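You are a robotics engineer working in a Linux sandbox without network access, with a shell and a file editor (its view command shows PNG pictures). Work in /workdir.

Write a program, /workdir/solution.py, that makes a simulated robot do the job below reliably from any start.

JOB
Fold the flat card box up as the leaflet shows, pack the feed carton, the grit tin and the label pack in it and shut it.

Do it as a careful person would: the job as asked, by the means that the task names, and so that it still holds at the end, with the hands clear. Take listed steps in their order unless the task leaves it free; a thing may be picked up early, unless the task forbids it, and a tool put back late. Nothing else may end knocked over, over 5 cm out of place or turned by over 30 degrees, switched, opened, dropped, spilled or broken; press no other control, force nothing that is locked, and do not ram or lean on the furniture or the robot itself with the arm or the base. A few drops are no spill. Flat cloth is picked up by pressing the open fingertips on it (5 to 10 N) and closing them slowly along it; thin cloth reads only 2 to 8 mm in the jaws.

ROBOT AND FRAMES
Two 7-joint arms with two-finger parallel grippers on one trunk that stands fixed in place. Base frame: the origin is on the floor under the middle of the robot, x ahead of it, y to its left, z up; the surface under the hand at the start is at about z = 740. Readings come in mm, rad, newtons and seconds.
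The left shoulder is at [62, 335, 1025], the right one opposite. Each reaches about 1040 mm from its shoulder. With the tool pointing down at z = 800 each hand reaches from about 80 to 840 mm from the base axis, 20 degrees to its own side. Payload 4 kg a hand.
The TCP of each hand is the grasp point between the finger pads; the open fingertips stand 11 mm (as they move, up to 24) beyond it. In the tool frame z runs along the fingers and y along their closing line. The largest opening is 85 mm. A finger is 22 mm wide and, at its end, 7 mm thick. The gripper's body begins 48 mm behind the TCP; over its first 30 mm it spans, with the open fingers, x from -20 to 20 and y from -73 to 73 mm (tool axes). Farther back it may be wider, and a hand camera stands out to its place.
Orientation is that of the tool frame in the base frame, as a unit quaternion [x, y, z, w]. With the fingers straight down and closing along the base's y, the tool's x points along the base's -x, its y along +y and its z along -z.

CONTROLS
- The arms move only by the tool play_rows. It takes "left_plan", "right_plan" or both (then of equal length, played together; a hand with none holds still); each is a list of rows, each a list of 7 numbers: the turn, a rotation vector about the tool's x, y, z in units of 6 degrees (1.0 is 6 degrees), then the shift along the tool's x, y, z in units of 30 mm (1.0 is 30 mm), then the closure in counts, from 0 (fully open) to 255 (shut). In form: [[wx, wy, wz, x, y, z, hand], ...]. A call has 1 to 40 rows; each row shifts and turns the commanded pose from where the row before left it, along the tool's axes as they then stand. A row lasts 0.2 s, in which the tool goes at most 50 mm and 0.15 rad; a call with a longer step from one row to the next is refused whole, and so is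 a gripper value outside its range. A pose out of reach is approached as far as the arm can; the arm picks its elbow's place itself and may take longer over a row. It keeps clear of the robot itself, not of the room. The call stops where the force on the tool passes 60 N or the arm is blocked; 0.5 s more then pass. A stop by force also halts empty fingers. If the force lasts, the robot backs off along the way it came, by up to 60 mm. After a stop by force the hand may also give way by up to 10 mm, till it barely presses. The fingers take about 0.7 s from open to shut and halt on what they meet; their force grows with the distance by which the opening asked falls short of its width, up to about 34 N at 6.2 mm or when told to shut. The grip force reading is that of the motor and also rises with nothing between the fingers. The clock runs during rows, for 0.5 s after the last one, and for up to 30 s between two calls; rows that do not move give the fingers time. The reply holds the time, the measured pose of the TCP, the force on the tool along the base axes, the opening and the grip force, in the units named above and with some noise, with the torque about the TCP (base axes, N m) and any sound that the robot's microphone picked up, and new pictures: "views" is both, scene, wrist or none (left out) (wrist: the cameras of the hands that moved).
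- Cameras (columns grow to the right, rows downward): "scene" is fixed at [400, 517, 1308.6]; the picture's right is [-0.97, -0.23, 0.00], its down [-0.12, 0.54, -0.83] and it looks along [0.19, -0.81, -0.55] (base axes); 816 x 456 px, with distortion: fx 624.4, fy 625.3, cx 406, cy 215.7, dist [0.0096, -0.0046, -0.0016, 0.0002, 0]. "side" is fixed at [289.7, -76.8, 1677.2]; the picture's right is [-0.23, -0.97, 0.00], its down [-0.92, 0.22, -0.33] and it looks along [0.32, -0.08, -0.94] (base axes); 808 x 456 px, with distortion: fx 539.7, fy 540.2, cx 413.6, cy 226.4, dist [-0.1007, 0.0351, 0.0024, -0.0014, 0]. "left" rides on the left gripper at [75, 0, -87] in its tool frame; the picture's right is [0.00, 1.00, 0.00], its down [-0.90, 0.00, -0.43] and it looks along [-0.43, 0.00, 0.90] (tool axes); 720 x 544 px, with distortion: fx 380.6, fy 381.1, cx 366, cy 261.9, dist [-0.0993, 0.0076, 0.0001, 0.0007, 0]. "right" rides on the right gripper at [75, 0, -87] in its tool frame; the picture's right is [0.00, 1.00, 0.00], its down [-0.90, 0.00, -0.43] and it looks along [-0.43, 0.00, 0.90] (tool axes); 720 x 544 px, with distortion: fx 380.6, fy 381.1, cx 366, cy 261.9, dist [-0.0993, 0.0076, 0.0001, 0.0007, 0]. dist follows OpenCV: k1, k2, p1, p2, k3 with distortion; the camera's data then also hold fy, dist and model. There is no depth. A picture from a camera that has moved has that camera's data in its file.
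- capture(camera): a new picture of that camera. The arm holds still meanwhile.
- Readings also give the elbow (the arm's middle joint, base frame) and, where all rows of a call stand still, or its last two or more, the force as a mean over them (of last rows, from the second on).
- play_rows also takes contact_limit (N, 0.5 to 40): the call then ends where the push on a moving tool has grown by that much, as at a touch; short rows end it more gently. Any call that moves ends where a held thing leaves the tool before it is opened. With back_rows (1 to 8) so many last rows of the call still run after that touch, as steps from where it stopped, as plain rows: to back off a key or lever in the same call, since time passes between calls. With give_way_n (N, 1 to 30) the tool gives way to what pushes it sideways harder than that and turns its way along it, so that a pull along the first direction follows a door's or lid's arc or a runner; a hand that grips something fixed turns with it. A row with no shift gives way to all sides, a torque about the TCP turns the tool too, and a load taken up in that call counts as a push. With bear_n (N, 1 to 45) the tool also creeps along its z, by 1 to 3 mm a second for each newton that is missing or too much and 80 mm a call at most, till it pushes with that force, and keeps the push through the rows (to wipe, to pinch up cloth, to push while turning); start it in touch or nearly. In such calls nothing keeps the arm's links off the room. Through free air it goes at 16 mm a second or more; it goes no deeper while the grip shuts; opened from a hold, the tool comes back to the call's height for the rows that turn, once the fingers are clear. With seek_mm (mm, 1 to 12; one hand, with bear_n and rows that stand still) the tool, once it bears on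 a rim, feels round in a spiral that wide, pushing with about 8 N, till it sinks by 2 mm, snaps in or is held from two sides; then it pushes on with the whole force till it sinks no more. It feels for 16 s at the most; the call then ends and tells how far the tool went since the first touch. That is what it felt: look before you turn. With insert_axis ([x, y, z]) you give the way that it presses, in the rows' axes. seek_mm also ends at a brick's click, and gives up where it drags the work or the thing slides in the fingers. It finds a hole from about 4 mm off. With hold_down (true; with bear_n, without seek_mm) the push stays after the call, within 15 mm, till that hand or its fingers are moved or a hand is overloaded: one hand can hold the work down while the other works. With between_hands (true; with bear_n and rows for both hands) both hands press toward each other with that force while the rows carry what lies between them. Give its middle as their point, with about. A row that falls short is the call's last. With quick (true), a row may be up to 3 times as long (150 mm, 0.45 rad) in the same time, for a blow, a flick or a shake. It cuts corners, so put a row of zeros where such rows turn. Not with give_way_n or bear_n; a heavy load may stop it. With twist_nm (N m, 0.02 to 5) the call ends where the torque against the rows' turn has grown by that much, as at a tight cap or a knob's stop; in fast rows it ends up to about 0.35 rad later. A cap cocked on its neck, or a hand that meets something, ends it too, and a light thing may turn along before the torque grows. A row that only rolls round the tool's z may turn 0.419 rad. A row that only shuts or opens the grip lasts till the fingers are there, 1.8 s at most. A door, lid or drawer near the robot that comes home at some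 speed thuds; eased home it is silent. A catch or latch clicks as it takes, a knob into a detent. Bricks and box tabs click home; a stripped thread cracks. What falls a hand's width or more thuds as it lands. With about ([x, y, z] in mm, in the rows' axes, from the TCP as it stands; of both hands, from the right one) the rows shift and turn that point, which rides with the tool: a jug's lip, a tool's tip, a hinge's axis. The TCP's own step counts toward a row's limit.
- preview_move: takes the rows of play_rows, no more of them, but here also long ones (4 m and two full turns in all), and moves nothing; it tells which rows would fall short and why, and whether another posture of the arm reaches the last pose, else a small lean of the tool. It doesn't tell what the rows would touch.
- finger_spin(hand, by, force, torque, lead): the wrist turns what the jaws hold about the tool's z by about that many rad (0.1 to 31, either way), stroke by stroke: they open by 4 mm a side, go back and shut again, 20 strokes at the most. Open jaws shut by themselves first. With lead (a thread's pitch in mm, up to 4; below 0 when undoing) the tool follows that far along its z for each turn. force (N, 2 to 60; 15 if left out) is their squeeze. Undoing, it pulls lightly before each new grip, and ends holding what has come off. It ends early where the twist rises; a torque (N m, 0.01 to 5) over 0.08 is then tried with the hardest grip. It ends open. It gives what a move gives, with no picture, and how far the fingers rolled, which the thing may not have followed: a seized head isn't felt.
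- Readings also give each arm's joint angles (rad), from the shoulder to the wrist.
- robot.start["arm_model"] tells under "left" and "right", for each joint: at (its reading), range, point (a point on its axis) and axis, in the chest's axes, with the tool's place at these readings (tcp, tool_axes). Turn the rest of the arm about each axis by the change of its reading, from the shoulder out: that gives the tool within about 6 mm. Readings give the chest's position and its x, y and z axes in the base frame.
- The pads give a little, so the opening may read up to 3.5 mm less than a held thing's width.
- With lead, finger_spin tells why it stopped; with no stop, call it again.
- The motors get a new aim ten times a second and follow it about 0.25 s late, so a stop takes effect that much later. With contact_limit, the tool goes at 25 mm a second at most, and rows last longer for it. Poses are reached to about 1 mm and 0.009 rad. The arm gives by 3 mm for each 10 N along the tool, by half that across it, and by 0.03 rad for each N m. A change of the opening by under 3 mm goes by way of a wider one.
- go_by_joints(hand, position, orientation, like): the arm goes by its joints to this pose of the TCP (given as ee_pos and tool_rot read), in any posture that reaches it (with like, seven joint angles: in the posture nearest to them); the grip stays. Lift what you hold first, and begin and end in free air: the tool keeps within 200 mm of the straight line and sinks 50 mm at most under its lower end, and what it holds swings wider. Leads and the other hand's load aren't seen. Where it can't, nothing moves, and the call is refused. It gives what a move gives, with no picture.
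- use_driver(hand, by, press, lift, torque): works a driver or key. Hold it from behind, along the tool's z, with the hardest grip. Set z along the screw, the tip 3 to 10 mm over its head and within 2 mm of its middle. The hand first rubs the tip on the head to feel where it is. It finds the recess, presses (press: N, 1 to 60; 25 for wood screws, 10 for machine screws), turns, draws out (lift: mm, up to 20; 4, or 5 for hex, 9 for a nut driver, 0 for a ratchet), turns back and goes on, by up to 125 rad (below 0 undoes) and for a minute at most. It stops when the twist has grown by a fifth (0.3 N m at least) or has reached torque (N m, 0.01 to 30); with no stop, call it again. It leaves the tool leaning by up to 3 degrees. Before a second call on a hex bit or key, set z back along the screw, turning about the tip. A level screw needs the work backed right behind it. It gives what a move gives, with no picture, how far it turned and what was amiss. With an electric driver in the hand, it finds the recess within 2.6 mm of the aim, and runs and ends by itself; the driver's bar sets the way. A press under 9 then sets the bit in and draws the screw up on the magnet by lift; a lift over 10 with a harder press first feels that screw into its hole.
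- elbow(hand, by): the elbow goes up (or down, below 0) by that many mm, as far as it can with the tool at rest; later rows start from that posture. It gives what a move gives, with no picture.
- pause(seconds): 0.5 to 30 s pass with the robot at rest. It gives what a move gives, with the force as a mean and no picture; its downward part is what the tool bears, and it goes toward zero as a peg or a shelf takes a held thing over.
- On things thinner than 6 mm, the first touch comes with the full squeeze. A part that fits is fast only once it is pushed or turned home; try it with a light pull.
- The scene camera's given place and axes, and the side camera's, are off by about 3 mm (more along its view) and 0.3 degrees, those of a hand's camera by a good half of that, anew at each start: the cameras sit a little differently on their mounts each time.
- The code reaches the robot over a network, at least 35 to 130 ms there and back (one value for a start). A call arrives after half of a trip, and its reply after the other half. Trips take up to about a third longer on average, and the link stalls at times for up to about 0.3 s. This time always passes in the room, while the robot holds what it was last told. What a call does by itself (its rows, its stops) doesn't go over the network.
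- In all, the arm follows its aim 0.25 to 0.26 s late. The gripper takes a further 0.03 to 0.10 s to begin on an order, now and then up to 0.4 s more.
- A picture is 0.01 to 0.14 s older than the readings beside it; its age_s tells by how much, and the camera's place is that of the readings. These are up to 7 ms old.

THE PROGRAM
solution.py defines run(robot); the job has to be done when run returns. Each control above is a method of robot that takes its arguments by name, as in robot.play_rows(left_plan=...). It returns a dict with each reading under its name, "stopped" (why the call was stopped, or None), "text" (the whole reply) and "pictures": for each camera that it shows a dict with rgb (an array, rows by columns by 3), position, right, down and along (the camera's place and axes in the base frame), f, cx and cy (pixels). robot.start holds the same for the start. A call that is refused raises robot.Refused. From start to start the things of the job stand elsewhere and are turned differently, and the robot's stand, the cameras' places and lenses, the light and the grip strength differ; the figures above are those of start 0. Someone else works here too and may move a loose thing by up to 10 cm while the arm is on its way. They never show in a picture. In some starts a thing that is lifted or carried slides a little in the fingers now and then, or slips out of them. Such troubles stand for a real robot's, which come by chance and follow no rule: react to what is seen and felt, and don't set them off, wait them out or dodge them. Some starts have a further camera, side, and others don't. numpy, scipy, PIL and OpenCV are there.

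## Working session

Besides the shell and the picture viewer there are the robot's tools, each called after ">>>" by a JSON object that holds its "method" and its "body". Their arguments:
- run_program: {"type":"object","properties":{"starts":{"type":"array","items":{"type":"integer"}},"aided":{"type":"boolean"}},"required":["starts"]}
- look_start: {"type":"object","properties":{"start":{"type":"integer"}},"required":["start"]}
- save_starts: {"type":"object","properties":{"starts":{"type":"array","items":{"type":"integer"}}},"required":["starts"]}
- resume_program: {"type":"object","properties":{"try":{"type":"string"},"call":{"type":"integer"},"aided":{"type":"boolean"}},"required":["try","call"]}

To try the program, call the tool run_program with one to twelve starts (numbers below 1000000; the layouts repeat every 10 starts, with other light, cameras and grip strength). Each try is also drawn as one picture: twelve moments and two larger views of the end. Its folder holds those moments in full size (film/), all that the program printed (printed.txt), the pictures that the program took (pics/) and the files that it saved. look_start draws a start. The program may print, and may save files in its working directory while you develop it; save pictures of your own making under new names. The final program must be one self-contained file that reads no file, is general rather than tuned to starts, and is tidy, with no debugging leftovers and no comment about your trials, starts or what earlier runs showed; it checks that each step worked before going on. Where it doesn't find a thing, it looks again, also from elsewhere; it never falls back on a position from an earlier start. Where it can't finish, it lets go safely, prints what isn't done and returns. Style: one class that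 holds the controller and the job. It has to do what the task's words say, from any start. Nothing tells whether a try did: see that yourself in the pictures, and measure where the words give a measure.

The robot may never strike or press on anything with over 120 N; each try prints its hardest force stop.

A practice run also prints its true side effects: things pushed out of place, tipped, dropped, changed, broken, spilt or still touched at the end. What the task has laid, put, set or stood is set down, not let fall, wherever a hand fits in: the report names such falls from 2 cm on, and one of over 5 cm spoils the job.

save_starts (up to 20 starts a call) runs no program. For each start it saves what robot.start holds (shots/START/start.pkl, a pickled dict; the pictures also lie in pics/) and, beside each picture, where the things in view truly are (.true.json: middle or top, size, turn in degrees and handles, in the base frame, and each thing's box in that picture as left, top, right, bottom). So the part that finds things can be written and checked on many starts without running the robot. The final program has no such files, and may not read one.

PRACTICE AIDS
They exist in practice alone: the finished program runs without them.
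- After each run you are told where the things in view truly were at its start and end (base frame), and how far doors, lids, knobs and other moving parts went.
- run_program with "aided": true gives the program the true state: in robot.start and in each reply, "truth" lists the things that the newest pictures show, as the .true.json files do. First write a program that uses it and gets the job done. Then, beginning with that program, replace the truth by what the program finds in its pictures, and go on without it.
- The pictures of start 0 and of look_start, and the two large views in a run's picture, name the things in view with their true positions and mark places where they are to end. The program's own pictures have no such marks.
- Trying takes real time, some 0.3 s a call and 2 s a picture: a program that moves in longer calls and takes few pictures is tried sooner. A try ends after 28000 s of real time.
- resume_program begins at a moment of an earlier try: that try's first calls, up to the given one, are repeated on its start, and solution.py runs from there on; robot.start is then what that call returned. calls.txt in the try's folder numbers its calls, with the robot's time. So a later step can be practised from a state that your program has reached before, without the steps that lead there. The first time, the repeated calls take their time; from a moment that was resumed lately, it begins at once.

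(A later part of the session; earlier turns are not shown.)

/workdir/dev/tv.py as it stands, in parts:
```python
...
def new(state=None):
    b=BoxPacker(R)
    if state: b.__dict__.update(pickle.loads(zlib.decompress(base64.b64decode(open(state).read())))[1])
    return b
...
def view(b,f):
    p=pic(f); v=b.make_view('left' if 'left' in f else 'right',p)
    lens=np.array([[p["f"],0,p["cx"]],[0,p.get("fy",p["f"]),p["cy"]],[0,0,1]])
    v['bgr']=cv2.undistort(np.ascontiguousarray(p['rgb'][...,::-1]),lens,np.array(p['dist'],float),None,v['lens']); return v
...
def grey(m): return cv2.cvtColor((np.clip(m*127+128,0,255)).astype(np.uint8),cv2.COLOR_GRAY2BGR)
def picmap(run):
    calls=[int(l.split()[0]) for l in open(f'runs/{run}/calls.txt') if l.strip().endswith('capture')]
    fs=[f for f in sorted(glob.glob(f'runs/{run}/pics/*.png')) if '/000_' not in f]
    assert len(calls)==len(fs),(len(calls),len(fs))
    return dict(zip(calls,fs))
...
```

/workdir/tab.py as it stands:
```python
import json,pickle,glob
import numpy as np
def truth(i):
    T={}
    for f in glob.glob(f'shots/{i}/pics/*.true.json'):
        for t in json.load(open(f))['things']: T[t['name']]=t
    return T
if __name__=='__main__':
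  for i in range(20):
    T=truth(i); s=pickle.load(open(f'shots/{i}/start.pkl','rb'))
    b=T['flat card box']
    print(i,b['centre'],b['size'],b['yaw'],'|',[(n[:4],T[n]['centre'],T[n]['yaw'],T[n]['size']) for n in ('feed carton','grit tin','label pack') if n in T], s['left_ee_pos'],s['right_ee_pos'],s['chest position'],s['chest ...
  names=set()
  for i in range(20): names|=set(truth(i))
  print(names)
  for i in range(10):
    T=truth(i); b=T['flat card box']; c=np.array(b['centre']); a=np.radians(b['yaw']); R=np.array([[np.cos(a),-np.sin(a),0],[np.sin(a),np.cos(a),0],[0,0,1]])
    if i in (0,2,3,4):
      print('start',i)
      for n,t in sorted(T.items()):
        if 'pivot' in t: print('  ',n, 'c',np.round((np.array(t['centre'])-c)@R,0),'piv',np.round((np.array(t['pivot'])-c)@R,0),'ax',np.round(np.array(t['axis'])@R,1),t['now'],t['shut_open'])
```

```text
truly, at the end (base frame, mm): flat card box middle [553.0, -70.0, 741.0], turned -162.0 degrees; feed carton middle [519.0, -53.0, 752.0], turned 18.0 degrees; flat card box inside top [554.0, -72.0, 743.0], turned -162.0 degrees; grit tin middle [586.0, -39.0, 752.0], turned -171.0 degrees; label pack middle [563.0, -100.0, 752.0], turned 17.0 degrees; flat card box right lid wing middle [539.0, -275.0, 760.0], turned to 91.2 degrees (shut 90.0, open 0.0); flat card box wall top middle [532.0, -5.0, 791.0], turned to 78.9 degrees (shut 90.0, open 0.0); flat card box lid flap middle [635.0, -322.0, 758.0], turned to 56.4 degrees (shut 90.0, open 0.0); flat card box right front ear middle [482.0, -22.0, 767.0], turned to 89.6 degrees (shut 90.0, open 0.0); flat card box front wall middle [531.0, -2.0, 766.0], turned to 89.5 degrees (shut 90.0, open 0.0); flat card box inner wall middle [533.0, -9.0, 768.0],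 turned to 100.1 degrees (shut 90.0, open 0.0); flat card box lid middle [611.0, -249.0, 741.0], turned to -0.0 degrees (shut 90.0, open 0.0); flat card box left front ear middle [583.0, 11.0, 767.0], turned to 89.6 degrees (shut 90.0, open 0.0); flat card box left lid wing middle [684.0, -228.0, 760.0], turned to 92.7 degrees (shut 90.0, open 0.0); flat card box right side middle [475.0, -96.0, 766.0], turned to 88.7 degrees (shut 90.0, open 0.0); flat card box right back ear middle [522.0, -151.0, 767.0], turned to 93.0 degrees (shut 90.0, open 0.0)
truly, parts that move: flat card box right back ear turns from 90 (shut) to 0 (open) degrees: 0 at the start, -17.8 to 172 on the way, 93 at the end; flat card box right side turns from 90 (shut) to 0 (open) degrees: -0 at the start, -0 to 142.4 on the way, 88.7 at the end; flat card box right lid wing turns from 90 (shut) to 0 (open) degrees: 0 at the start, 0 to 158.7 on the way, 91.2 at the end; flat card box back wall turns from 90 (shut) to 0 (open) degrees: -0 at the start, -0.7 to 0.3 on the way, 0 at the end; flat card box right front ear turns from 90 (shut) to 0 (open) degrees: -0 at the start, -17.8 to 150.5 on the way, 89.6 at the end; flat card box lid turns from 90 (shut) to 0 (open) degrees: 0 at the start, -0.2 to 0.2 on the way, -0 at the end; flat card box front wall turns from 90 (shut) to 0 (open) degrees: -0 at the start, -0.2 to 90.6 on the way, 89.5 at the end; flat card box wall top turns from 90 (shut) to 0 (open) degrees: -0 at the start, -0 to 80.6 on the way, 78.9 at the end
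  DROP feed carton (array([ 119.6, -136.3,    8.8]), np.float64(82.19775181022553), 0)
Setback in packing the feed carton: INDUCED: the held thing left the tool
  at call 251
  DROP grit tin (array([125.4, -60.4,   8.8]), np.float64(-15.743497009537805), 0)
Setback in packing the grit tin: INDUCED: the held thing left the tool
  at call 297
  DROP label pack (array([173.6,   9.8,   8.8]), np.float64(52.30133798237449), 0)
Setback in packing the label pack: INDUCED: the held thing left the tool
  at call 343
The box is folded, packed and shut.
calls 373 t 750.1

start 23: the program ran to its end; ended at 828 s after 400 calls; force stops 0; side effects: kit labels was dropped, not set down; label pack was let fall 6 cm into its place; picture: runs/055_start23/film.png
truly, at the start (base frame, mm): flat card box middle [645.0, -249.0, 741.0], turned -176.0 degrees; feed carton middle [709.0, 132.0, 749.0], turned 33.0 degrees; flat card box inside top [645.0, -250.0, 743.0], turned -176.0 degrees; grit tin middle [650.0, 24.0, 749.0], turned 1.0 degrees; label pack middle [797.0, -161.0, 749.0], turned 92.0 degrees; flat card box right back ear middle [545.0, -351.0, 741.0], turned to 0.0 degrees (shut 90.0, open 0.0); flat card box right side middle [539.0, -255.0, 741.0], turned to -0.0 degrees (shut 90.0, open 0.0); flat card box right lid wing middle [562.0, -445.0, 741.0], turned to 0.0 degrees (shut 90.0, open 0.0); flat card box right front ear middle [533.0, -158.0, 741.0], turned to -0.0 degrees (shut 90.0, open 0.0); flat card box back wall middle [651.0, -345.0, 741.0], turned to -0.0 degrees (shut 90.0, open 0.0); flat card box lid middle [657.0, -436.0, 741.0], turned to 0.0 degrees (shut 90.0, open 0.0); red tray middle [540.0, 365.0, 760.0], turned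 -90.0 degrees; flat card box inner wall middle [636.0, -97.0, 741.0], turned to 0.0 degrees (shut 90.0, open 0.0); flat card box front wall middle [639.0, -153.0, 741.0], turned to -0.0 degrees (shut 90.0, open 0.0); flat card box wall top middle [637.0, -125.0, 741.0], turned to -0.0 degrees (shut 90.0, open 0.0); flat card box lid flap middle [662.0, -522.0, 741.0], turned to 0.0 degrees (shut 90.0, open 0.0)
truly, at the end (base frame, mm): flat card box middle [530.0, -156.0, 741.0], turned -164.0 degrees; feed carton middle [496.0, -138.0, 752.0], turned 16.0 degrees; flat card box inside top [531.0, -158.0, 743.0], turned -164.0 degrees; grit tin middle [564.0, -125.0, 752.0], turned 8.0 degrees; label pack middle [669.0, -197.0, 753.0], turned 81.0 degrees; flat card box right lid wing middle [510.0, -360.0, 760.0], turned to 92.1 degrees (shut 90.0, open 0.0); flat card box wall top middle [512.0, -91.0, 791.0], turned to 79.3 degrees (shut 90.0, open 0.0); flat card box lid flap middle [603.0, -410.0, 759.0], turned to 58.5 degrees (shut 90.0, open 0.0); flat card box right front ear middle [461.0, -105.0, 767.0], turned to 89.6 degrees (shut 90.0, open 0.0); flat card box front wall middle [511.0, -87.0, 766.0], turned to 89.5 degrees (shut 90.0, open 0.0); flat card box inner wall middle [513.0, -94.0, 768.0], turned to 99.7 degrees (shut 90.0, open 0.0); flat card box lid middle [582.0, -336.0, 742.0], turned to -0.0 degrees (shut 90.0, open 0.0); flat card box left front ear middle [562.0, -76.0, 767.0], turned to 89.6 degrees (shut 90.0, open 0.0); flat card box left lid wing middle [657.0, -318.0, 760.0], turned to 90.5 degrees (shut 90.0, open 0.0); flat card box right side middle [452.0, -179.0, 766.0], turned to 88.7 degrees (shut 90.0, open 0.0); flat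 card box right back ear middle [496.0, -236.0, 767.0], turned to 93.1 degrees (shut 90.0, open 0.0)
truly, parts that move: flat card box right back ear turns from 90 (shut) to 0 (open) degrees: 0 at the start, -21.2 to 172 on the way, 93.1 at the end; flat card box right side turns from 90 (shut) to 0 (open) degrees: -0 at the start, -0 to 143.7 on the way, 88.7 at the end; flat card box right lid wing turns from 90 (shut) to 0 (open) degrees: 0 at the start, 0 to 160.4 on the way, 92.1 at the end; flat card box right front ear turns from 90 (shut) to 0 (open) degrees: -0 at the start, -21.2 to 150.2 on the way, 89.6 at the end; flat card box back wall turns from 90 (shut) to 0 (open) degrees: -0 at the start, -0.8 to 0.3 on the way, 0 at the end; flat card box lid turns from 90 (shut) to 0 (open) degrees: 0 at the start, -0.2 to 0.2 on the way, -0 at the end; flat card box inner wall turns from 90 (shut) to 0 (open) degrees: 0 at the start, 0 to 146.8 on the way, 99.7 at the end; flat card box front wall turns from 90 (shut) to 0 (open) degrees: -0 at the start, -0.2 to 90.6 on the way, 89.5 at the end
  DROP feed carton (array([ 252.1, -225.5,    8.8]), np.float64(18.58629099604707), 0)
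Setback in packing the feed carton: INDUCED: the held thing left the tool
  at call 228
  DROP grit tin (array([ 142.1, -115.9,    8.8]), np.float64(-7.335772672063769), 0)
Setback in packing the grit tin: INDUCED: the held thing left the tool
  at call 272
Setback in packing the grit tin: the jaws haven't got it
  at call 289
  DROP label pack (array([112.3,  74.8,  12.8]), np.float64(63.68079375517104), 90)
Setback in packing the label pack: INDUCED: the held thing left the tool
  at call 335
Setback in packing the label pack: the jaws haven't got it
  at call 358
Setback in packing the label pack: the jaws haven't got it
  at call 381
Setback in packing the label pack: the fingers came down on something
  at call 396
FAILED packing the label pack
The box is folded, packed and shut.
calls 400 t 828.3

start 24: the program ran to its end; ended at 1037 s after 510 calls; force stops 0; side effects: kit labels was dropped, not set down; feed carton was let fall 4 cm into its place; grit tin was let fall 3 cm into its place; label pack was let fall 6 cm into its place; picture: runs/055_start24/film.png
truly, at the start (base frame, mm): flat card box middle [608.0, -63.0, 741.0], turned 13.0 degrees; feed carton middle [746.0, 172.0, 749.0], turned 88.0 degrees; flat card box inside top [608.0, -62.0, 743.0], turned 13.0 degrees; grit tin middle [782.0, -36.0, 749.0], turned -80.0 degrees; label pack middle [676.0, -314.0, 749.0], turned -167.0 degrees; flat card box lid flap middle [547.0, 203.0, 741.0], turned to 0.0 degrees (shut 90.0, open 0.0); flat card box lid middle [566.0, 119.0, 741.0], turned to -0.0 degrees (shut 90.0, open 0.0); flat card box left lid wing middle [473.0, 101.0, 741.0], turned to 0.0 degrees (shut 90.0, open 0.0); flat card box right lid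 wing middle [659.0, 144.0, 741.0], turned to 0.0 degrees (shut 90.0, open 0.0); flat card box back wall middle [587.0, 30.0, 741.0], turned to -0.0 degrees (shut 90.0, open 0.0); flat card box left back ear middle [484.0, 6.0, 741.0], turned to 0.0 degrees (shut 90.0, open 0.0); flat card box left front ear middle [527.0, -182.0, 741.0], turned to -0.0 degrees (shut 90.0, open 0.0); flat card box right back ear middle [690.0, 54.0, 741.0], turned to 0.0 degrees (shut 90.0, open 0.0); red tray middle [540.0, 415.0, 760.0], turned -90.0 degrees; flat card box inner wall middle [643.0, -211.0, 741.0], turned to 0.0 degrees (shut 90.0, open 0.0); flat card box wall top middle [636.0, -184.0, 741.0], turned to -0.0 degrees (shut 90.0, open 0.0)
truly, at the end (base frame, mm): flat card box middle [515.0, -86.0, 741.0], turned -1.0 degrees; feed carton middle [553.0, 19.0, 761.0], turned 32.0 degrees; flat card box inside top [515.0, -84.0, 743.0], turned -1.0 degrees; grit tin middle [574.0, -78.0, 767.0], turned -83.0 degrees; label pack middle [598.0, -186.0, 749.0], turned -169.0 degrees; flat card box left lid wing middle [441.0, 106.0, 760.0], turned to 91.2 degrees (shut 90.0, open 0.0); flat card box wall top middle [514.0, -154.0, 791.0], turned to 78.5 degrees (shut 90.0, open 0.0); flat card box lid flap middle [519.0, 179.0, 758.0], turned to 57.4 degrees (shut 90.0, open 0.0); flat card box left front ear middle [461.0, -153.0, 767.0], turned to 89.6 degrees (shut 90.0, open 0.0); flat card box front wall middle [514.0, -158.0, 766.0], turned to 89.5 degrees (shut 90.0, open 0.0); flat card box inner wall middle [514.0, -151.0, 768.0], turned to 100.5 degrees (shut 90.0, open 0.0); flat card box lid middle [518.0, 101.0, 742.0], turned to 0.0 degrees (shut 90.0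, open 0.0); flat card box right front ear middle [565.0, -155.0, 765.0], turned to 89.6 degrees (shut 90.0, open 0.0); flat card box right lid wing middle [594.0, 103.0, 760.0], turned to 92.3 degrees (shut 90.0, open 0.0); flat card box left side middle [433.0, -85.0, 766.0], turned to 88.7 degrees (shut 90.0, open 0.0); flat card box left back ear middle [461.0, -18.0, 767.0], turned to 92.7 degrees (shut 90.0, open 0.0)
truly, parts that move: flat card box lid flap turns from 90 (shut) to 0 (open) degrees: 0 at the start, 0 to 113.6 on the way, 57.4 at the end; flat card box lid turns from 90 (shut) to 0 (open) degrees: -0 at the start, -0.3 to 0.2 on the way, 0 at the end; flat card box left lid wing turns from 90 (shut) to 0 (open) degrees: 0 at the start, 0 to 158.6 on the way, 91.2 at the end; flat card box right lid wing turns from 90 (shut) to 0 (open) degrees: 0 at the start, 0 to 161.9 on the way, 92.3 at the end; flat card box back wall turns from 90 (shut) to 0 (open) degrees: -0 at the start, -0.9 to 0.5 on the way, 0 at the end; flat card box left back ear turns from 90 (shut) to 0 (open) degrees: 0 at the start, -23.9 to 172 on the way, 92.7 at the end; flat card box left front ear turns from 90 (shut) to 0 (open) degrees: -0 at the start, -24 to 150.6 on the way, 89.6 at the end; flat card box right back ear turns from 90 (shut) to 0 (open) degrees: 0 at the start, -10.1 to 172 on the way, 93.1 at the end
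  DROP feed carton (array([ 37. , 105.6,  20.9]), np.float64(32.69336146124584), 90)
Setback in packing the feed carton: INDUCED: the held thing left the tool
  at call 215
Setback in packing the feed carton: the jaws haven't got it
  at call 248
Setback in packing the feed carton: the jaws haven't got it
  at call 281
Setback in packing the feed carton: the jaws haven't got it
  at call 322
FAILED packing the feed carton
  DROP grit tin (array([59. ,  9.1, 26.9]), np.float64(-82.1928204948488), 83)
Setback in packing the grit tin: INDUCED: the held thing left the tool
  at call 339
Setback in packing the grit tin: the jaws haven't got it
  at call 376
Setback in packing the grit tin: the grit tin isn't in sight
  at call 407
Setback in packing the grit tin: the grit tin isn't in sight
  at call 438
FAILED packing the grit tin
  DROP label pack (array([ 86. , -99.2,   8.9]), np.float64(12.228142589394196), 0)
Setback in packing the label pack: INDUCED: the held thing left the tool
  at call 455
Setback in packing the label pack: no hand gets round it
  at call 472
Setback in packing the label pack: no hand gets round it
  at call 489
Setback in packing the label pack: no hand gets round it
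  at call 506
FAILED packing the label pack
The box is folded, packed and shut.
calls 510 t 1037.0

start 25: the program ran to its end; ended at 819 s after 393 calls; force stops 0; side effects: kit labels was dropped, not set down; label pack was let fall 5 cm into its place; picture: runs/055_start25/film.png
truly, at the start (base frame, mm): flat card box middle [512.0, -74.0, 741.0], turned -18.0 degrees; feed carton middle [727.0, 192.0, 749.0], turned 67.0 degrees; flat card box inside top [513.0, -72.0, 743.0], turned -18.0 degrees; grit tin middle [739.0, 82.0, 749.0], turned -93.0 degrees; label pack middle [630.0, -259.0, 749.0], turned -81.0 degrees; flat card box left lid wing middle [482.0, 137.0, 741.0], turned to 0.0 degrees (shut 90.0, open 0.0); flat card box lid flap middle [599.0, 186.0, 741.0], turned to 0.0 degrees (shut 90.0, open 0.0); flat card box inner wall middle [464.0, -218.0, 741.0], turned to 0.0 degrees (shut 90.0, open 0.0); flat card box right front ear middle [582.0, -200.0, 741.0], turned to -0.0 degrees (shut 90.0, open 0.0); flat card box lid middle [572.0, 104.0, 741.0], turned to -0.0 degrees (shut 90.0, open 0.0); flat card box wall top middle [473.0, -192.0, 741.0], turned to -0.0 degrees (shut 90.0, open 0.0); flat card box front wall middle [482.0, -165.0, 741.0], turned to -0.0 degrees (shut 90.0, open 0.0); flat card box left back ear middle [442.0, 50.0, 741.0], turned to 0.0 degrees (shut 90.0, open 0.0); flat card box back wall middle [543.0, 17.0, 741.0], turned to -0.0 degrees (shut 90.0, open 0.0); flat card box right lid wing middle [663.0, 77.0, 741.0], turned to 0.0 degrees (shut 90.0, open 0.0); red tray middle [490.0, 415.0, 760.0], turned -90.0 degrees
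truly, at the end (base frame, mm): flat card box middle [514.0, -67.0, 741.0], turned -6.0 degrees; feed carton middle [488.0, -87.0, 752.0], turned -5.0 degrees; flat card box inside top [514.0, -66.0, 743.0], turned -6.0 degrees; grit tin middle [562.0, -89.0, 752.0], turned -45.0 degrees; label pack middle [525.0, -35.0, 756.0], turned -6.0 degrees; flat card box left lid wing middle [457.0, 130.0, 760.0], turned to 92.3 degrees (shut 90.0, open 0.0); flat card box lid flap middle [540.0, 196.0, 758.0], turned to 57.6 degrees (shut 90.0, open 0.0); flat card box wall top middle [507.0, -135.0, 791.0], turned to 78.5 degrees (shut 90.0, open 0.0); flat card box left front ear middle [454.0, -130.0, 767.0], turned to 89.6 degrees (shut 90.0, open 0.0); flat card box front wall middle [506.0, -139.0, 766.0], turned to 89.5 degrees (shut 90.0, open 0.0); flat card box inner wall middle [507.0, -132.0, 768.0], turned to 100.5 degrees (shut 90.0, open 0.0); flat card box lid middle [532.0, 119.0, 741.0], turned to -0.0 degrees (shut 90.0, open 0.0); flat card box right lid wing middle [609.0, 114.0, 760.0], turned to 90.7 degrees (shut 90.0, open 0.0); flat card box left side middle [432.0, -59.0, 766.0], turned to 88.7 degrees (shut 90.0, open 0.0); flat card box left back ear middle [466.0, 4.0, 767.0], turned to 93.9 degrees (shut 90.0, open 0.0); flat card box back wall middle [523.0, 29.0, 741.0], turned to 0.0 degrees (shut 90.0, open 0.0)
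truly, parts that move: flat card box left lid wing turns from 90 (shut) to 0 (open) degrees: 0 at the start, 0 to 160.4 on the way, 92.3 at the end; flat card box lid flap turns from 90 (shut) to 0 (open) degrees: 0 at the start, 0 to 113.3 on the way, 57.6 at the end; flat card box inner wall turns from 90 (shut) to 0 (open) degrees: 0 at the start, 0 to 148 on the way, 100.5 at the end; flat card box right front ear turns from 90 (shut) to 0 (open) degrees: -0 at the start, -10.1 to 154.8 on the way, 89.6 at the end; flat card box lid turns from 90 (shut) to 0 (open) degrees: -0 at the start, -0.3 to 0.2 on the way, -0 at the end; flat card box wall top turns from 90 (shut) to 0 (open) degrees: -0 at the start, -0 to 80.6 on the way, 78.5 at the end; flat card box front wall turns from 90 (shut) to 0 (open) degrees: -0 at the start, -0.2 to 90.6 on the way, 89.5 at the end; flat card box left back ear turns from 90 (shut) to 0 (open) degrees: 0 at the start, -24.7 to 172 on the way, 93.9 at the end
  DROP feed carton (array([ 47.3, 102.2,  11.8]), np.float64(35.88862350407402), 0)
Setback in packing the feed carton: INDUCED: the held thing left the tool
  at call 210
  DROP grit tin (array([115.9,  97. ,   8.8]), np.float64(-34.99138344206125), 0)
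Setback in packing the grit tin: INDUCED: the held thing left the tool
  at call 256
Setback in packing the grit tin: it doesn't lie at its spot
  at call 289
Setback in packing the grit tin: the fingers came down on something
  at call 304
Setback in packing the grit tin: the fingers came down on something
  at call 319
FAILED packing the grit tin
  DROP label pack (array([ 7.8, 38.5, 15.8]), np.float64(0.7803695827475963), 90)
Setback in packing the label pack: INDUCED: the held thing left the tool
  at call 336
Setback in packing the label pack: the jaws haven't got it
  at call 359
Setback in packing the label pack: the jaws haven't got it
  at call 382
The box is folded, packed and shut.
calls 393 t 818.5

start 26: the program ran to its end; ended at 896 s after 441 calls; force stops 0; side effects: kit grit was dropped, not set down; grit tin was let fall 4 cm into its place; picture: runs/055_start26/film.png
truly, at the start (base frame, mm): flat card box middle [601.0, 90.0, 741.0], turned 172.0 degrees; feed carton middle [792.0, 202.0, 749.0], turned -114.0 degrees; flat card box inside top [601.0, 88.0, 743.0], turned 172.0 degrees; grit tin middle [811.0, -68.0, 749.0], turned -93.0 degrees; label pack middle [732.0, -230.0, 749.0], turned -55.0 degrees; flat card box lid flap middle [561.0, -181.0, 741.0], turned to 0.0 degrees (shut 90.0, open 0.0); flat card box lid middle [574.0, -95.0, 741.0], turned to 0.0 degrees (shut 90.0, open 0.0); flat card box right lid wing middle [479.0, -85.0, 741.0], turned to 0.0 degrees (shut 90.0, open 0.0); flat card box left lid wing middle [668.0, -112.0, 741.0], turned to 0.0 degrees (shut 90.0, open 0.0); flat card box back wall middle [587.0, -5.0, 741.0], turned to -0.0 degrees (shut 90.0, open 0.0); flat card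 box right back ear middle [483.0, 11.0, 741.0], turned to 0.0 degrees (shut 90.0, open 0.0); flat card box right front ear middle [511.0, 202.0, 741.0], turned to -0.0 degrees (shut 90.0, open 0.0); flat card box left back ear middle [692.0, -20.0, 741.0], turned to 0.0 degrees (shut 90.0, open 0.0); flat card box inner wall middle [623.0, 240.0, 741.0], turned to 0.0 degrees (shut 90.0, open 0.0); flat card box wall top middle [619.0, 213.0, 741.0], turned to -0.0 degrees (shut 90.0, open 0.0); flat card box right side middle [496.0, 105.0, 741.0], turned to -0.0 degrees (shut 90.0, open 0.0)
truly, at the end (base frame, mm): flat card box middle [559.0, -63.0, 741.0], turned -175.0 degrees; feed carton middle [534.0, -38.0, 752.0], turned -175.0 degrees; flat card box inside top [560.0, -65.0, 743.0], turned -175.0 degrees; grit tin middle [653.0, -59.0, 764.0], turned -85.0 degrees; label pack middle [560.0, -90.0, 752.0], turned 5.0 degrees; flat card box right lid wing middle [501.0, -260.0, 760.0], turned to 93.3 degrees (shut 90.0, open 0.0); flat card box wall top middle [553.0, 5.0, 791.0], turned to 79.0 degrees (shut 90.0, open 0.0); flat card box lid flap middle [584.0, -327.0, 758.0], turned to 54.7 degrees (shut 90.0, open 0.0); flat card box right front ear middle [500.0, 0.0, 767.0], turned to 89.6 degrees (shut 90.0, open 0.0); flat card box front wall middle [553.0, 8.0, 766.0], turned to 89.5 degrees (shut 90.0, open 0.0); flat card box inner wall middle [553.0, 1.0, 768.0], turned to 100.0 degrees (shut 90.0, open 0.0); flat card box lid middle [577.0, -250.0, 741.0], turned to -0.0 degrees (shut 90.0, open 0.0); flat card box left front ear middle [606.0, 10.0, 767.0], turned to 89.6 degrees (shut 90.0, open 0.0); flat card box right side middle [478.0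, -71.0, 766.0], turned to 88.7 degrees (shut 90.0, open 0.0); flat card box left lid wing middle [654.0, -246.0, 760.0], turned to 87.6 degrees (shut 90.0, open 0.0); flat card box right back ear middle [511.0, -136.0, 767.0], turned to 91.5 degrees (shut 90.0, open 0.0)
truly, parts that move: flat card box lid flap turns from 90 (shut) to 0 (open) degrees: 0 at the start, 0 to 108.8 on the way, 54.7 at the end; flat card box lid turns from 90 (shut) to 0 (open) degrees: 0 at the start, -0.2 to 0.2 on the way, -0 at the end; flat card box right lid wing turns from 90 (shut) to 0 (open) degrees: 0 at the start, 0 to 162.2 on the way, 93.3 at the end; flat card box left lid wing turns from 90 (shut) to 0 (open) degrees: 0 at the start, 0 to 153.1 on the way, 87.6 at the end; flat card box back wall turns from 90 (shut) to 0 (open) degrees: -0 at the start, -1 to 0.4 on the way, 0 at the end; flat card box right back ear turns from 90 (shut) to 0 (open) degrees: 0 at the start, -14.7 to 169.9 on the way, 91.5 at the end; flat card box right front ear turns from 90 (shut) to 0 (open) degrees: -0 at the start, -14.8 to 151.6 on the way, 89.6 at the end; flat card box left back ear turns from 90 (shut) to 0 (open) degrees: 0 at the start, -11.9 to 172 on the way, 92.7 at the end
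Setback in folding the far side: it stands at 81 degrees only
  at call 69
  DROP feed carton (array([ 162.2, -144.2,    8.9]), np.float64(51.15018770292636), 0)
Setback in packing the feed carton: INDUCED: the held thing left the tool
  at call 257
  DROP grit tin (array([90.6,  3.3, 23.9]), np.float64(-89.90065432230801), 87)
Setback in packing the grit tin: INDUCED: the held thing left the tool
  at call 303
Setback in packing the grit tin: the grit tin isn't in sight
  at call 334
Setback in packing the grit tin: the grit tin isn't in sight
  at call 365
Setback in packing the grit tin: the grit tin isn't in sight
  at call 396
FAILED packing the grit tin
  DROP label pack (array([142.2, 168.1,   8.9]), np.float64(-60.2055383707235), 0)
Setback in packing the label pack: INDUCED: the held thing left the tool
  at call 411
The box is folded, packed and shut.
calls 441 t 896.3

start 27: the program ran to its end; ended at 698 s after 350 calls; force stops 0; side effects: none; picture: runs/055_start27/film.png
truly, at the start (base frame, mm): flat card box middle [576.0, -68.0, 741.0], turned 175.0 degrees; feed carton middle [691.0, 177.0, 749.0], turned 178.0 degrees; flat card box inside top [575.0, -70.0, 743.0], turned 175.0 degrees; grit tin middle [774.0, -88.0, 749.0], turned -1.0 degrees; label pack middle [791.0, 111.0, 749.0], turned 71.0 degrees; flat card box inner wall middle [590.0, 83.0, 741.0], turned to 0.0 degrees (shut 90.0, open 0.0); flat card box right lid wing middle [463.0, -249.0, 741.0], turned to 0.0 degrees (shut 90.0, open 0.0); flat card box lid middle [558.0, -254.0, 741.0], turned to 0.0 degrees (shut 90.0, open 0.0); flat card box right front ear middle [479.0, 39.0, 741.0], turned to -0.0 degrees (shut 90.0, open 0.0); flat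 card box wall top middle [587.0, 56.0, 741.0], turned to -0.0 degrees (shut 90.0, open 0.0); flat card box right back ear middle [461.0, -153.0, 741.0], turned to 0.0 degrees (shut 90.0, open 0.0); flat card box lid flap middle [550.0, -340.0, 741.0], turned to 0.0 degrees (shut 90.0, open 0.0); flat card box back wall middle [567.0, -164.0, 741.0], turned to -0.0 degrees (shut 90.0, open 0.0); flat card box front wall middle [584.0, 28.0, 741.0], turned to -0.0 degrees (shut 90.0, open 0.0); flat card box left lid wing middle [653.0, -266.0, 741.0], turned to 0.0 degrees (shut 90.0, open 0.0); red tray middle [590.0, 415.0, 760.0], turned -90.0 degrees
truly, at the end (base frame, mm): flat card box middle [554.0, -114.0, 741.0], turned -163.0 degrees; feed carton middle [518.0, -96.0, 752.0], turned -163.0 degrees; flat card box inside top [554.0, -116.0, 743.0], turned -163.0 degrees; grit tin middle [591.0, -83.0, 752.0], turned -1.0 degrees; label pack middle [564.0, -142.0, 752.0], turned 17.0 degrees; flat card box right lid wing middle [537.0, -319.0, 760.0], turned to 91.6 degrees (shut 90.0, open 0.0); flat card box wall top middle [533.0, -49.0, 791.0], turned to 78.3 degrees (shut 90.0, open 0.0); flat card box lid flap middle [632.0, -367.0, 758.0], turned to 56.3 degrees (shut 90.0, open 0.0); flat card box right front ear middle [483.0, -65.0, 767.0], turned to 89.6 degrees (shut 90.0, open 0.0); flat card box front wall middle [532.0, -46.0, 766.0], turned to 89.5 degrees (shut 90.0, open 0.0); flat card box inner wall middle [534.0, -52.0, 768.0], turned to 100.7 degrees (shut 90.0, open 0.0); flat card box lid middle [609.0, -293.0, 742.0], turned to -0.0 degrees (shut 90.0, open 0.0); flat card box left front ear middle [584.0, -33.0, 767.0], turned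 to 89.6 degrees (shut 90.0, open 0.0); flat card box left lid wing middle [683.0, -273.0, 760.0], turned to 92.1 degrees (shut 90.0, open 0.0); flat card box right side middle [475.0, -139.0, 766.0], turned to 88.7 degrees (shut 90.0, open 0.0); flat card box right back ear middle [521.0, -194.0, 767.0], turned to 93.3 degrees (shut 90.0, open 0.0)
truly, parts that move: flat card box inner wall turns from 90 (shut) to 0 (open) degrees: 0 at the start, 0 to 149.5 on the way, 100.7 at the end; flat card box right lid wing turns from 90 (shut) to 0 (open) degrees: 0 at the start, 0 to 159.6 on the way, 91.6 at the end; flat card box lid turns from 90 (shut) to 0 (open) degrees: 0 at the start, -0.2 to 0.2 on the way, -0 at the end; flat card box right front ear turns from 90 (shut) to 0 (open) degrees: -0 at the start, -20.9 to 149.3 on the way, 89.6 at the end; flat card box wall top turns from 90 (shut) to 0 (open) degrees: -0 at the start, -0 to 80.1 on the way, 78.3 at the end; flat card box right back ear turns from 90 (shut) to 0 (open) degrees: 0 at the start, -20.8 to 172 on the way, 93.3 at the end; flat card box lid flap turns from 90 (shut) to 0 (open) degrees: 0 at the start, 0 to 111.7 on the way, 56.3 at the end; flat card box back wall turns from 90 (shut) to 0 (open) degrees: -0 at the start, -0.6 to 0.4 on the way, 0 at the end
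  DROP feed carton (array([ 216.4, -235.7,    9. ]), np.float64(-19.28680622654926), 0)
Setback in packing the feed carton: INDUCED: the held thing left the tool
  at call 228
  DROP grit tin (array([110.5,  34.1,   9. ]), np.float64(-20.25460574861586), 0)
Setback in packing the grit tin: INDUCED: the held thing left the tool
  at call 274
  DROP label pack (array([156.6, -39. ,   9. ]), np.float64(39.88049363695441), 0)
Setback in packing the label pack: INDUCED: the held thing left the tool
  at call 320
The box is folded, packed and shut.
calls 350 t 697.5

start 28: the program ran to its end; ended at 939 s after 480 calls; force stops 0; side effects: grit tin was let fall 4 cm into its place; label pack was let fall 2 cm into its place; picture: runs/055_start28/film.png
truly, at the start (base frame, mm): flat card box middle [543.0, -9.0, 741.0], turned 179.0 degrees; feed carton middle [729.0, 120.0, 749.0], turned 158.0 degrees; flat card box inside top [543.0, -11.0, 743.0], turned 179.0 degrees; grit tin middle [748.0, 40.0, 749.0], turned 23.0 degrees; label pack middle [741.0, -59.0, 749.0], turned 75.0 degrees; flat card box lid middle [540.0, -196.0, 741.0], turned to 0.0 degrees (shut 90.0, open 0.0); flat card box right lid wing middle [444.0, -198.0, 741.0], turned to 0.0 degrees (shut 90.0, open 0.0); flat card box back wall middle [541.0, -105.0, 741.0], turned to -0.0 degrees (shut 90.0, open 0.0); flat card box lid flap middle [539.0, -283.0, 741.0], turned to 0.0 degrees (shut 90.0, open 0.0); flat card box right back ear middle [435.0, -103.0, 741.0], turned to 0.0 degrees (shut 90.0, open 0.0); flat card box left lid wing middle [635.0, -201.0, 741.0], turned to 0.0 degrees (shut 90.0, open 0.0); flat card box left back ear middle [647.0, -106.0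, 741.0], turned to 0.0 degrees (shut 90.0, open 0.0); flat card box inner wall middle [545.0, 143.0, 741.0], turned to 0.0 degrees (shut 90.0, open 0.0); flat card box right side middle [437.0, -7.0, 741.0], turned to -0.0 degrees (shut 90.0, open 0.0); flat card box wall top middle [545.0, 115.0, 741.0], turned to -0.0 degrees (shut 90.0, open 0.0); flat card box right front ear middle [438.0, 90.0, 741.0], turned to -0.0 degrees (shut 90.0, open 0.0)
truly, at the end (base frame, mm): flat card box middle [460.0, -71.0, 741.0], turned 180.0 degrees; feed carton middle [433.0, -46.0, 752.0], turned 180.0 degrees; flat card box inside top [460.0, -72.0, 743.0], turned 180.0 degrees; grit tin middle [502.0, -32.0, 767.0], turned 94.0 degrees; label pack middle [466.0, -101.0, 752.0], turned 0.0 degrees; flat card box right lid wing middle [383.0, -261.0, 760.0], turned to 92.3 degrees (shut 90.0, open 0.0); flat card box wall top middle [460.0, -2.0, 791.0], turned to 78.4 degrees (shut 90.0, open 0.0); flat card box lid flap middle [459.0, -335.0, 758.0], turned to 56.5 degrees (shut 90.0, open 0.0); flat card box right front ear middle [407.0, -2.0, 766.0], turned to 89.6 degrees (shut 90.0, open 0.0); flat card box front wall middle [460.0, 1.0, 766.0], turned to 89.5 degrees (shut 90.0, open 0.0); flat card box inner wall middle [460.0, -6.0, 768.0], turned to 100.5 degrees (shut 90.0, open 0.0); flat card box lid middle [459.0, -258.0, 742.0], turned to -0.0 degrees (shut 90.0, open 0.0); flat card box left front ear middle [513.0, -2.0, 767.0], turned to 89.9 degrees (shut 90.0, open 0.0); flat card box left lid wing middle [535.0, -261.0, 760.0], turned to 91.9 degrees (shut 90.0, open 0.0); flat card box right side middle [378.0, -70.0, 766.0], turned to 89.7 degrees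 (shut 90.0, open 0.0); flat card box right back ear middle [405.0, -137.0, 766.0], turned to 93.1 degrees (shut 90.0, open 0.0)
truly, parts that move: flat card box lid turns from 90 (shut) to 0 (open) degrees: 0 at the start, -0.2 to 0.2 on the way, -0 at the end; flat card box right lid wing turns from 90 (shut) to 0 (open) degrees: 0 at the start, 0 to 161 on the way, 92.3 at the end; flat card box back wall turns from 90 (shut) to 0 (open) degrees: -0 at the start, -0.8 to 0.6 on the way, 0 at the end; flat card box lid flap turns from 90 (shut) to 0 (open) degrees: 0 at the start, 0 to 111.9 on the way, 56.5 at the end; flat card box right back ear turns from 90 (shut) to 0 (open) degrees: 0 at the start, -19.7 to 172 on the way, 93.1 at the end; flat card box left lid wing turns from 90 (shut) to 0 (open) degrees: 0 at the start, 0 to 160.1 on the way, 91.9 at the end; flat card box left back ear turns from 90 (shut) to 0 (open) degrees: 0 at the start, -7.4 to 172 on the way, 76.3 at the end; flat card box inner wall turns from 90 (shut) to 0 (open) degrees: 0 at the start, 0 to 145.5 on the way, 100.5 at the end
  DROP feed carton (array([ 182.8, -137.9,    8.8]), np.float64(-21.912615382070754), 0)
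Setback in packing the feed carton: INDUCED: the held thing left the tool
  at call 216
  DROP grit tin (array([44.6, -9.6, 26.8]), np.float64(83.09432377157148), 83)
Setback in packing the grit tin: INDUCED: the held thing left the tool
  at call 262
Setback in packing the grit tin: the grit tin isn't in sight
  at call 292
Setback in packing the grit tin: the grit tin isn't in sight
  at call 322
Setback in packing the grit tin: the jaws haven't got it
  at call 352
FAILED packing the grit tin
  DROP label pack (array([50.2, 29.1, 38.8]), np.float64(30.119468097167186), 35)
Setback in packing the label pack: INDUCED: the held thing left the tool
  at call 369
Setback in packing the label pack: no hand gets round it
  at call 414
Setback in packing the label pack: the fingers came down on something
  at call 435
The box is folded, packed and shut.
calls 480 t 939.1

start 29: the program ran to its end; ended at 911 s after 464 calls; force stops 0; side effects: feed carton was let fall 4 cm into its place; picture: runs/055_start29/film.png
truly, at the start (base frame, mm): flat card box middle [470.0, 14.0, 741.0], turned -179.0 degrees; feed carton middle [697.0, 65.0, 749.0], turned 150.0 degrees; flat card box inside top [470.0, 12.0, 743.0], turned -179.0 degrees; grit tin middle [661.0, -39.0, 749.0], turned -87.0 degrees; label pack middle [702.0, -180.0, 749.0], turned -69.0 degrees; flat card box left front ear middle [573.0, 114.0, 741.0], turned to -0.0 degrees (shut 90.0, open 0.0); flat card box wall top middle [467.0, 138.0, 741.0], turned to -0.0 degrees (shut 90.0, open 0.0); flat card box front wall middle [467.0, 110.0, 741.0], turned to -0.0 degrees (shut 90.0, open 0.0); flat card box inner wall middle [466.0, 165.0, 741.0], turned to 0.0 degrees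 (shut 90.0, open 0.0); flat card box left side middle [576.0, 16.0, 741.0], turned to -0.0 degrees (shut 90.0, open 0.0); flat card box right front ear middle [361.0, 109.0, 741.0], turned to -0.0 degrees (shut 90.0, open 0.0); flat card box lid flap middle [476.0, -260.0, 741.0], turned to 0.0 degrees (shut 90.0, open 0.0); flat card box lid middle [474.0, -173.0, 741.0], turned to 0.0 degrees (shut 90.0, open 0.0); flat card box left lid wing middle [570.0, -174.0, 741.0], turned to 0.0 degrees (shut 90.0, open 0.0); flat card box right side middle [363.0, 11.0, 741.0], turned to -0.0 degrees (shut 90.0, open 0.0); flat card box right lid wing middle [379.0, -179.0, 741.0], turned to 0.0 degrees (shut 90.0, open 0.0)
truly, at the end (base frame, mm): flat card box middle [534.0, -19.0, 741.0], turned 166.0 degrees; feed carton middle [585.0, 24.0, 761.0], turned 166.0 degrees; flat card box inside top [534.0, -21.0, 743.0], turned 166.0 degrees; grit tin middle [583.0, -11.0, 752.0], turned -90.0 degrees; label pack middle [557.0, -129.0, 756.0], turned -41.0 degrees; flat card box right lid wing middle [415.0, -186.0, 760.0], turned to 92.6 degrees (shut 90.0, open 0.0); flat card box lid flap middle [472.0, -277.0, 758.0], turned to 55.5 degrees (shut 90.0, open 0.0); flat card box wall top middle [550.0, 48.0, 791.0], turned to 77.4 degrees (shut 90.0, open 0.0); flat card box right front ear middle [499.0, 60.0, 767.0], turned to 89.6 degrees (shut 90.0, open 0.0); flat card box front wall middle [551.0, 51.0, 766.0], turned to 89.6 degrees (shut 90.0, open 0.0); flat card box inner wall middle [549.0, 44.0, 768.0], turned to 101.5 degrees (shut 90.0, open 0.0); flat card box lid middle [490.0, -201.0, 741.0], turned to 0.0 degrees (shut 90.0, open 0.0); flat card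 box left lid wing middle [565.0, -222.0, 760.0], turned to 89.5 degrees (shut 90.0, open 0.0); flat card box left front ear middle [601.0, 35.0, 767.0], turned to 89.6 degrees (shut 90.0, open 0.0); flat card box right side middle [454.0, 0.0, 766.0], turned to 88.6 degrees (shut 90.0, open 0.0); flat card box right back ear middle [465.0, -72.0, 767.0], turned to 91.8 degrees (shut 90.0, open 0.0)
truly, parts that move: flat card box left front ear turns from 90 (shut) to 0 (open) degrees: -0 at the start, -14 to 148.7 on the way, 89.6 at the end; flat card box wall top turns from 90 (shut) to 0 (open) degrees: -0 at the start, -0 to 80.4 on the way, 77.4 at the end; flat card box front wall turns from 90 (shut) to 0 (open) degrees: -0 at the start, -0.2 to 90.6 on the way, 89.6 at the end; flat card box inner wall turns from 90 (shut) to 0 (open) degrees: 0 at the start, 0 to 144.7 on the way, 101.5 at the end; flat card box left side turns from 90 (shut) to 0 (open) degrees: -0 at the start, -0 to 141.3 on the way, 88.6 at the end; flat card box right front ear turns from 90 (shut) to 0 (open) degrees: -0 at the start, -19.2 to 149 on the way, 89.6 at the end; flat card box lid flap turns from 90 (shut) to 0 (open) degrees: 0 at the start, -0.1 to 110.3 on the way, 55.5 at the end; flat card box lid turns from 90 (shut) to 0 (open) degrees: 0 at the start, -0.2 to 0.2 on the way, 0 at the end
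  DROP feed carton (array([ 39.1, -47.2,  20.9]), np.float64(-1.6003143779293794), 90)
Setback in packing the feed carton: INDUCED: the held thing left the tool
  at call 217
Setback in packing the feed carton: the jaws haven't got it
  at call 248
Setback in packing the feed carton: the jaws haven't got it
  at call 279
Setback in packing the feed carton: the jaws haven't got it
  at call 310
FAILED packing the feed carton
  DROP grit tin (array([112.1,  -5.6,   8.9]), np.float64(-77.40167781957985), 0)
Setback in packing the grit tin: INDUCED: the held thing left the tool
  at call 325
Setback in packing the grit tin: the jaws haven't got it
  at call 342
  DROP label pack (array([48.6, 98.4, 15.9]), np.float64(-30.197501601185394), 90)
Setback in packing the label pack: INDUCED: the held thing left the tool
  at call 388
Setback in packing the label pack: the jaws haven't got it
  at call 411
Setback in packing the label pack: the jaws haven't got it
  at call 434
  DROP label pack (array([ 45.1, 104.7,  15.9]), np.float64(-29.43877128129202), 90)
Setback in packing the label pack: stopped in row 3 (right hand): the held thing left the tool; the commanded pose is now the measured one
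  at call 460
FAILED packing the label pack
The box is folded, packed and shut.
calls 464 t 910.5
```

```bash
cd /workdir; head -30 runs/055_start21/log.txt | cut -c1-200; cat > /tmp/a.py <<'E'
exec(open('dev/tv.py').read())
pm=picmap('055_start21'); print(list(pm.items())[:6])
b=new(); ims=[]
for c in list(pm)[:4]:
    v=view(b,pm[c]); print(b.table_colour)
    ims.append(np.vstack([v['bgr'],grey(v['maps']['box'])]))
cv2.imwrite('pics/m.png',cv2.resize(np.hstack(ims),None,fx=.55,fy=.55,interpolation=cv2.INTER_AREA))
E
python3 /tmp/a.py
```

```text
0 ===== finding the box and the things 0s
2   survey l tip[483.7 200.2 271.1] d[-0.3  0.2  0.1] F[ 0.  -0.6  1.3] g0.0
4   survey r tip[ 483.8 -200.5  271.3] d[-0.2 -0.5  0.3] F[0.5 0.7 0. ] g0.0
6 locate feed carton True q0.83 [766.2 105.7   0.   61.6] ([764.0, 108.0, 749.0], 61.0, 0) [253.1 117.4   0. ]
6 locate grit tin True q0.61 [711.6 214.3   0.   -0. ] ([709.0, 216.0, 749.0], 13.0, 0) [216.2 233.2   0. ]
6 locate label pack True q0.88 [727.3 -29.1   0.  -91.6] ([724.0, -26.0, 749.0], -91.0, 0) [193.4  -9.6   0. ]
7   travel r tip[ -67.8 -169.6  194.6] d[ 0.2  0.3 -0.4] F[-0.1  0.2  0.3] g0.0
8   travel l tip[-68.4 249.9 194.9] d[-0.4 -0.2 -0.1] F[ 0.5 -0.6 -0.4] g0.0
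9 look r () False q0.53 [534.7 -50.1   9.1]  err 1.6 -1.3 yaw 0.1
10   travel r tip[   1.9 -170.1  245.5] d[-0.1 -0.1  0.5] F[-0.3 -0.2  0.7] g0.0
11 look r () False q0.65 [534.7 -50.1   9.1]  err 1.6 -1.3 yaw 0.1
12   travel r tip[-108.3 -169.4  285.6] d[-0.3  0.5  0.6] F[-0.2  0.2  0.3] g0.0
13 look r () False q0.66 [534.7 -50.1   9.1]  err 1.6 -1.3 yaw 0.1
13 RETREAT <run_path>.Setback: the box can't be made out
14   retreat r tip[-117.9 -178.3  312.8] d[ 0.1 -0.1  0.2] F[ 0.7 -0.3 -0.3] g0.0
15   travel r tip[ -68.2 -170.6  194.9] d[-0.3 -0.6 -0.1] F[ 0.4  0.6 -0.4] g0.0
16   retreat l tip[-77.7 258.1 222.4] d[ 0.4 -0.5  0.4] F[ 0.2 -0.3  1. ] g0.0
17   travel l tip[-68.7 249.2 195. ] d[-0.7 -0.8 -0. ] F[-1.3  0.3  0.4] g0.0
18   travel l tip[-10.5 254.8 270.6] d[ 0.3 -0.  -0.4] F[ 0.2 -0.6 -0.4] g0.0
20   travel l tip[-67.4 249.9 195.2] d[ 0.5 -0.1  0.2] F[-0.2 -0.6  0.2] g0.0
21   travel r tip[ -74.2 -139.2  270.8] d[-0.4  0.9 -0.2] F[-0.2  0.6  0.2] g0.0
22 locate feed carton True q0.83 [766.4 105.8   0.   61.6] ([764.0, 108.0, 749.0], 61.0, 0) [253.3 117.5   0. ]
22 locate grit tin True q0.61 [711.5 214.4   0.   -0. ] ([709.0, 216.0, 749.0], 13.0, 0) [216.2 233.4   0. ]
22 locate label pack True q0.84 [727.2 -28.9   0.  -91.4] ([724.0, -26.0, 749.0], -91.0, 0) [193.4  -9.4   0. ]
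23   travel r tip[ -67.7 -169.1  195. ] d[0.3 0.9 0.1] F[ 0.4 -0.6 -0.2] g0.0
25   survey r tip[ -73.6 -140.1  270.8] d[ 0.1 -0.  -0.2] F[ 0.9 -0.  -1. ] g0.0
27   survey l tip[-10.9 254.7 271. ] d[-0.1 -0.2 -0. ] F[ 0.2 -0.1  1.1] g0.0
29 locate feed carton True q0.81 [766.2 105.9   0.   61.7] ([764.0, 108.0, 749.0], 61.0, 0) [253.1 117.4   0. ]
29 locate grit tin True q0.61 [711.5 214.4   0.   -0. ] ([709.0, 216.0, 749.0], 13.0, 0) [216.2 233.2   0. ]
29 locate label pack True q0.87 [727.4 -29.    0.  -91.6] ([724.0, -26.0, 749.0], -91.0, 0) [193.5  -9.7   0. ]
[(5, 'runs/055_start21/pics/007_left.png'), (6, 'runs/055_start21/pics/008_right.png'), (9, 'runs/055_start21/pics/012_right.png'), (11, 'runs/055_start21/pics/014_right.png'), (13, 'runs/055_start21/pics/017_right.png'), (19, 'runs/055_start21/pics/024_left.png')]
{'left': [np.float32(-0.17744064), np.float32(-0.07431841), np.float32(187.4058)], 'right': [-0.17, -0.06, 170]}
{'left': [np.float32(-0.17744064), np.float32(-0.07431841), np.float32(187.4058)], 'right': [np.float32(-0.12813711), np.float32(-0.04502678), np.float32(181.61415)]}
{'left': [np.float32(-0.17744064), np.float32(-0.07431841), np.float32(187.4058)], 'right': [np.float32(-0.12581587), np.float32(-0.04438305), np.float32(193.48738)]}
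{'left': [np.float32(-0.17744064), np.float32(-0.07431841), np.float32(187.4058)], 'right': [np.float32(-0.12326336), np.float32(-0.043429375), np.float32(182.42621)]}
```

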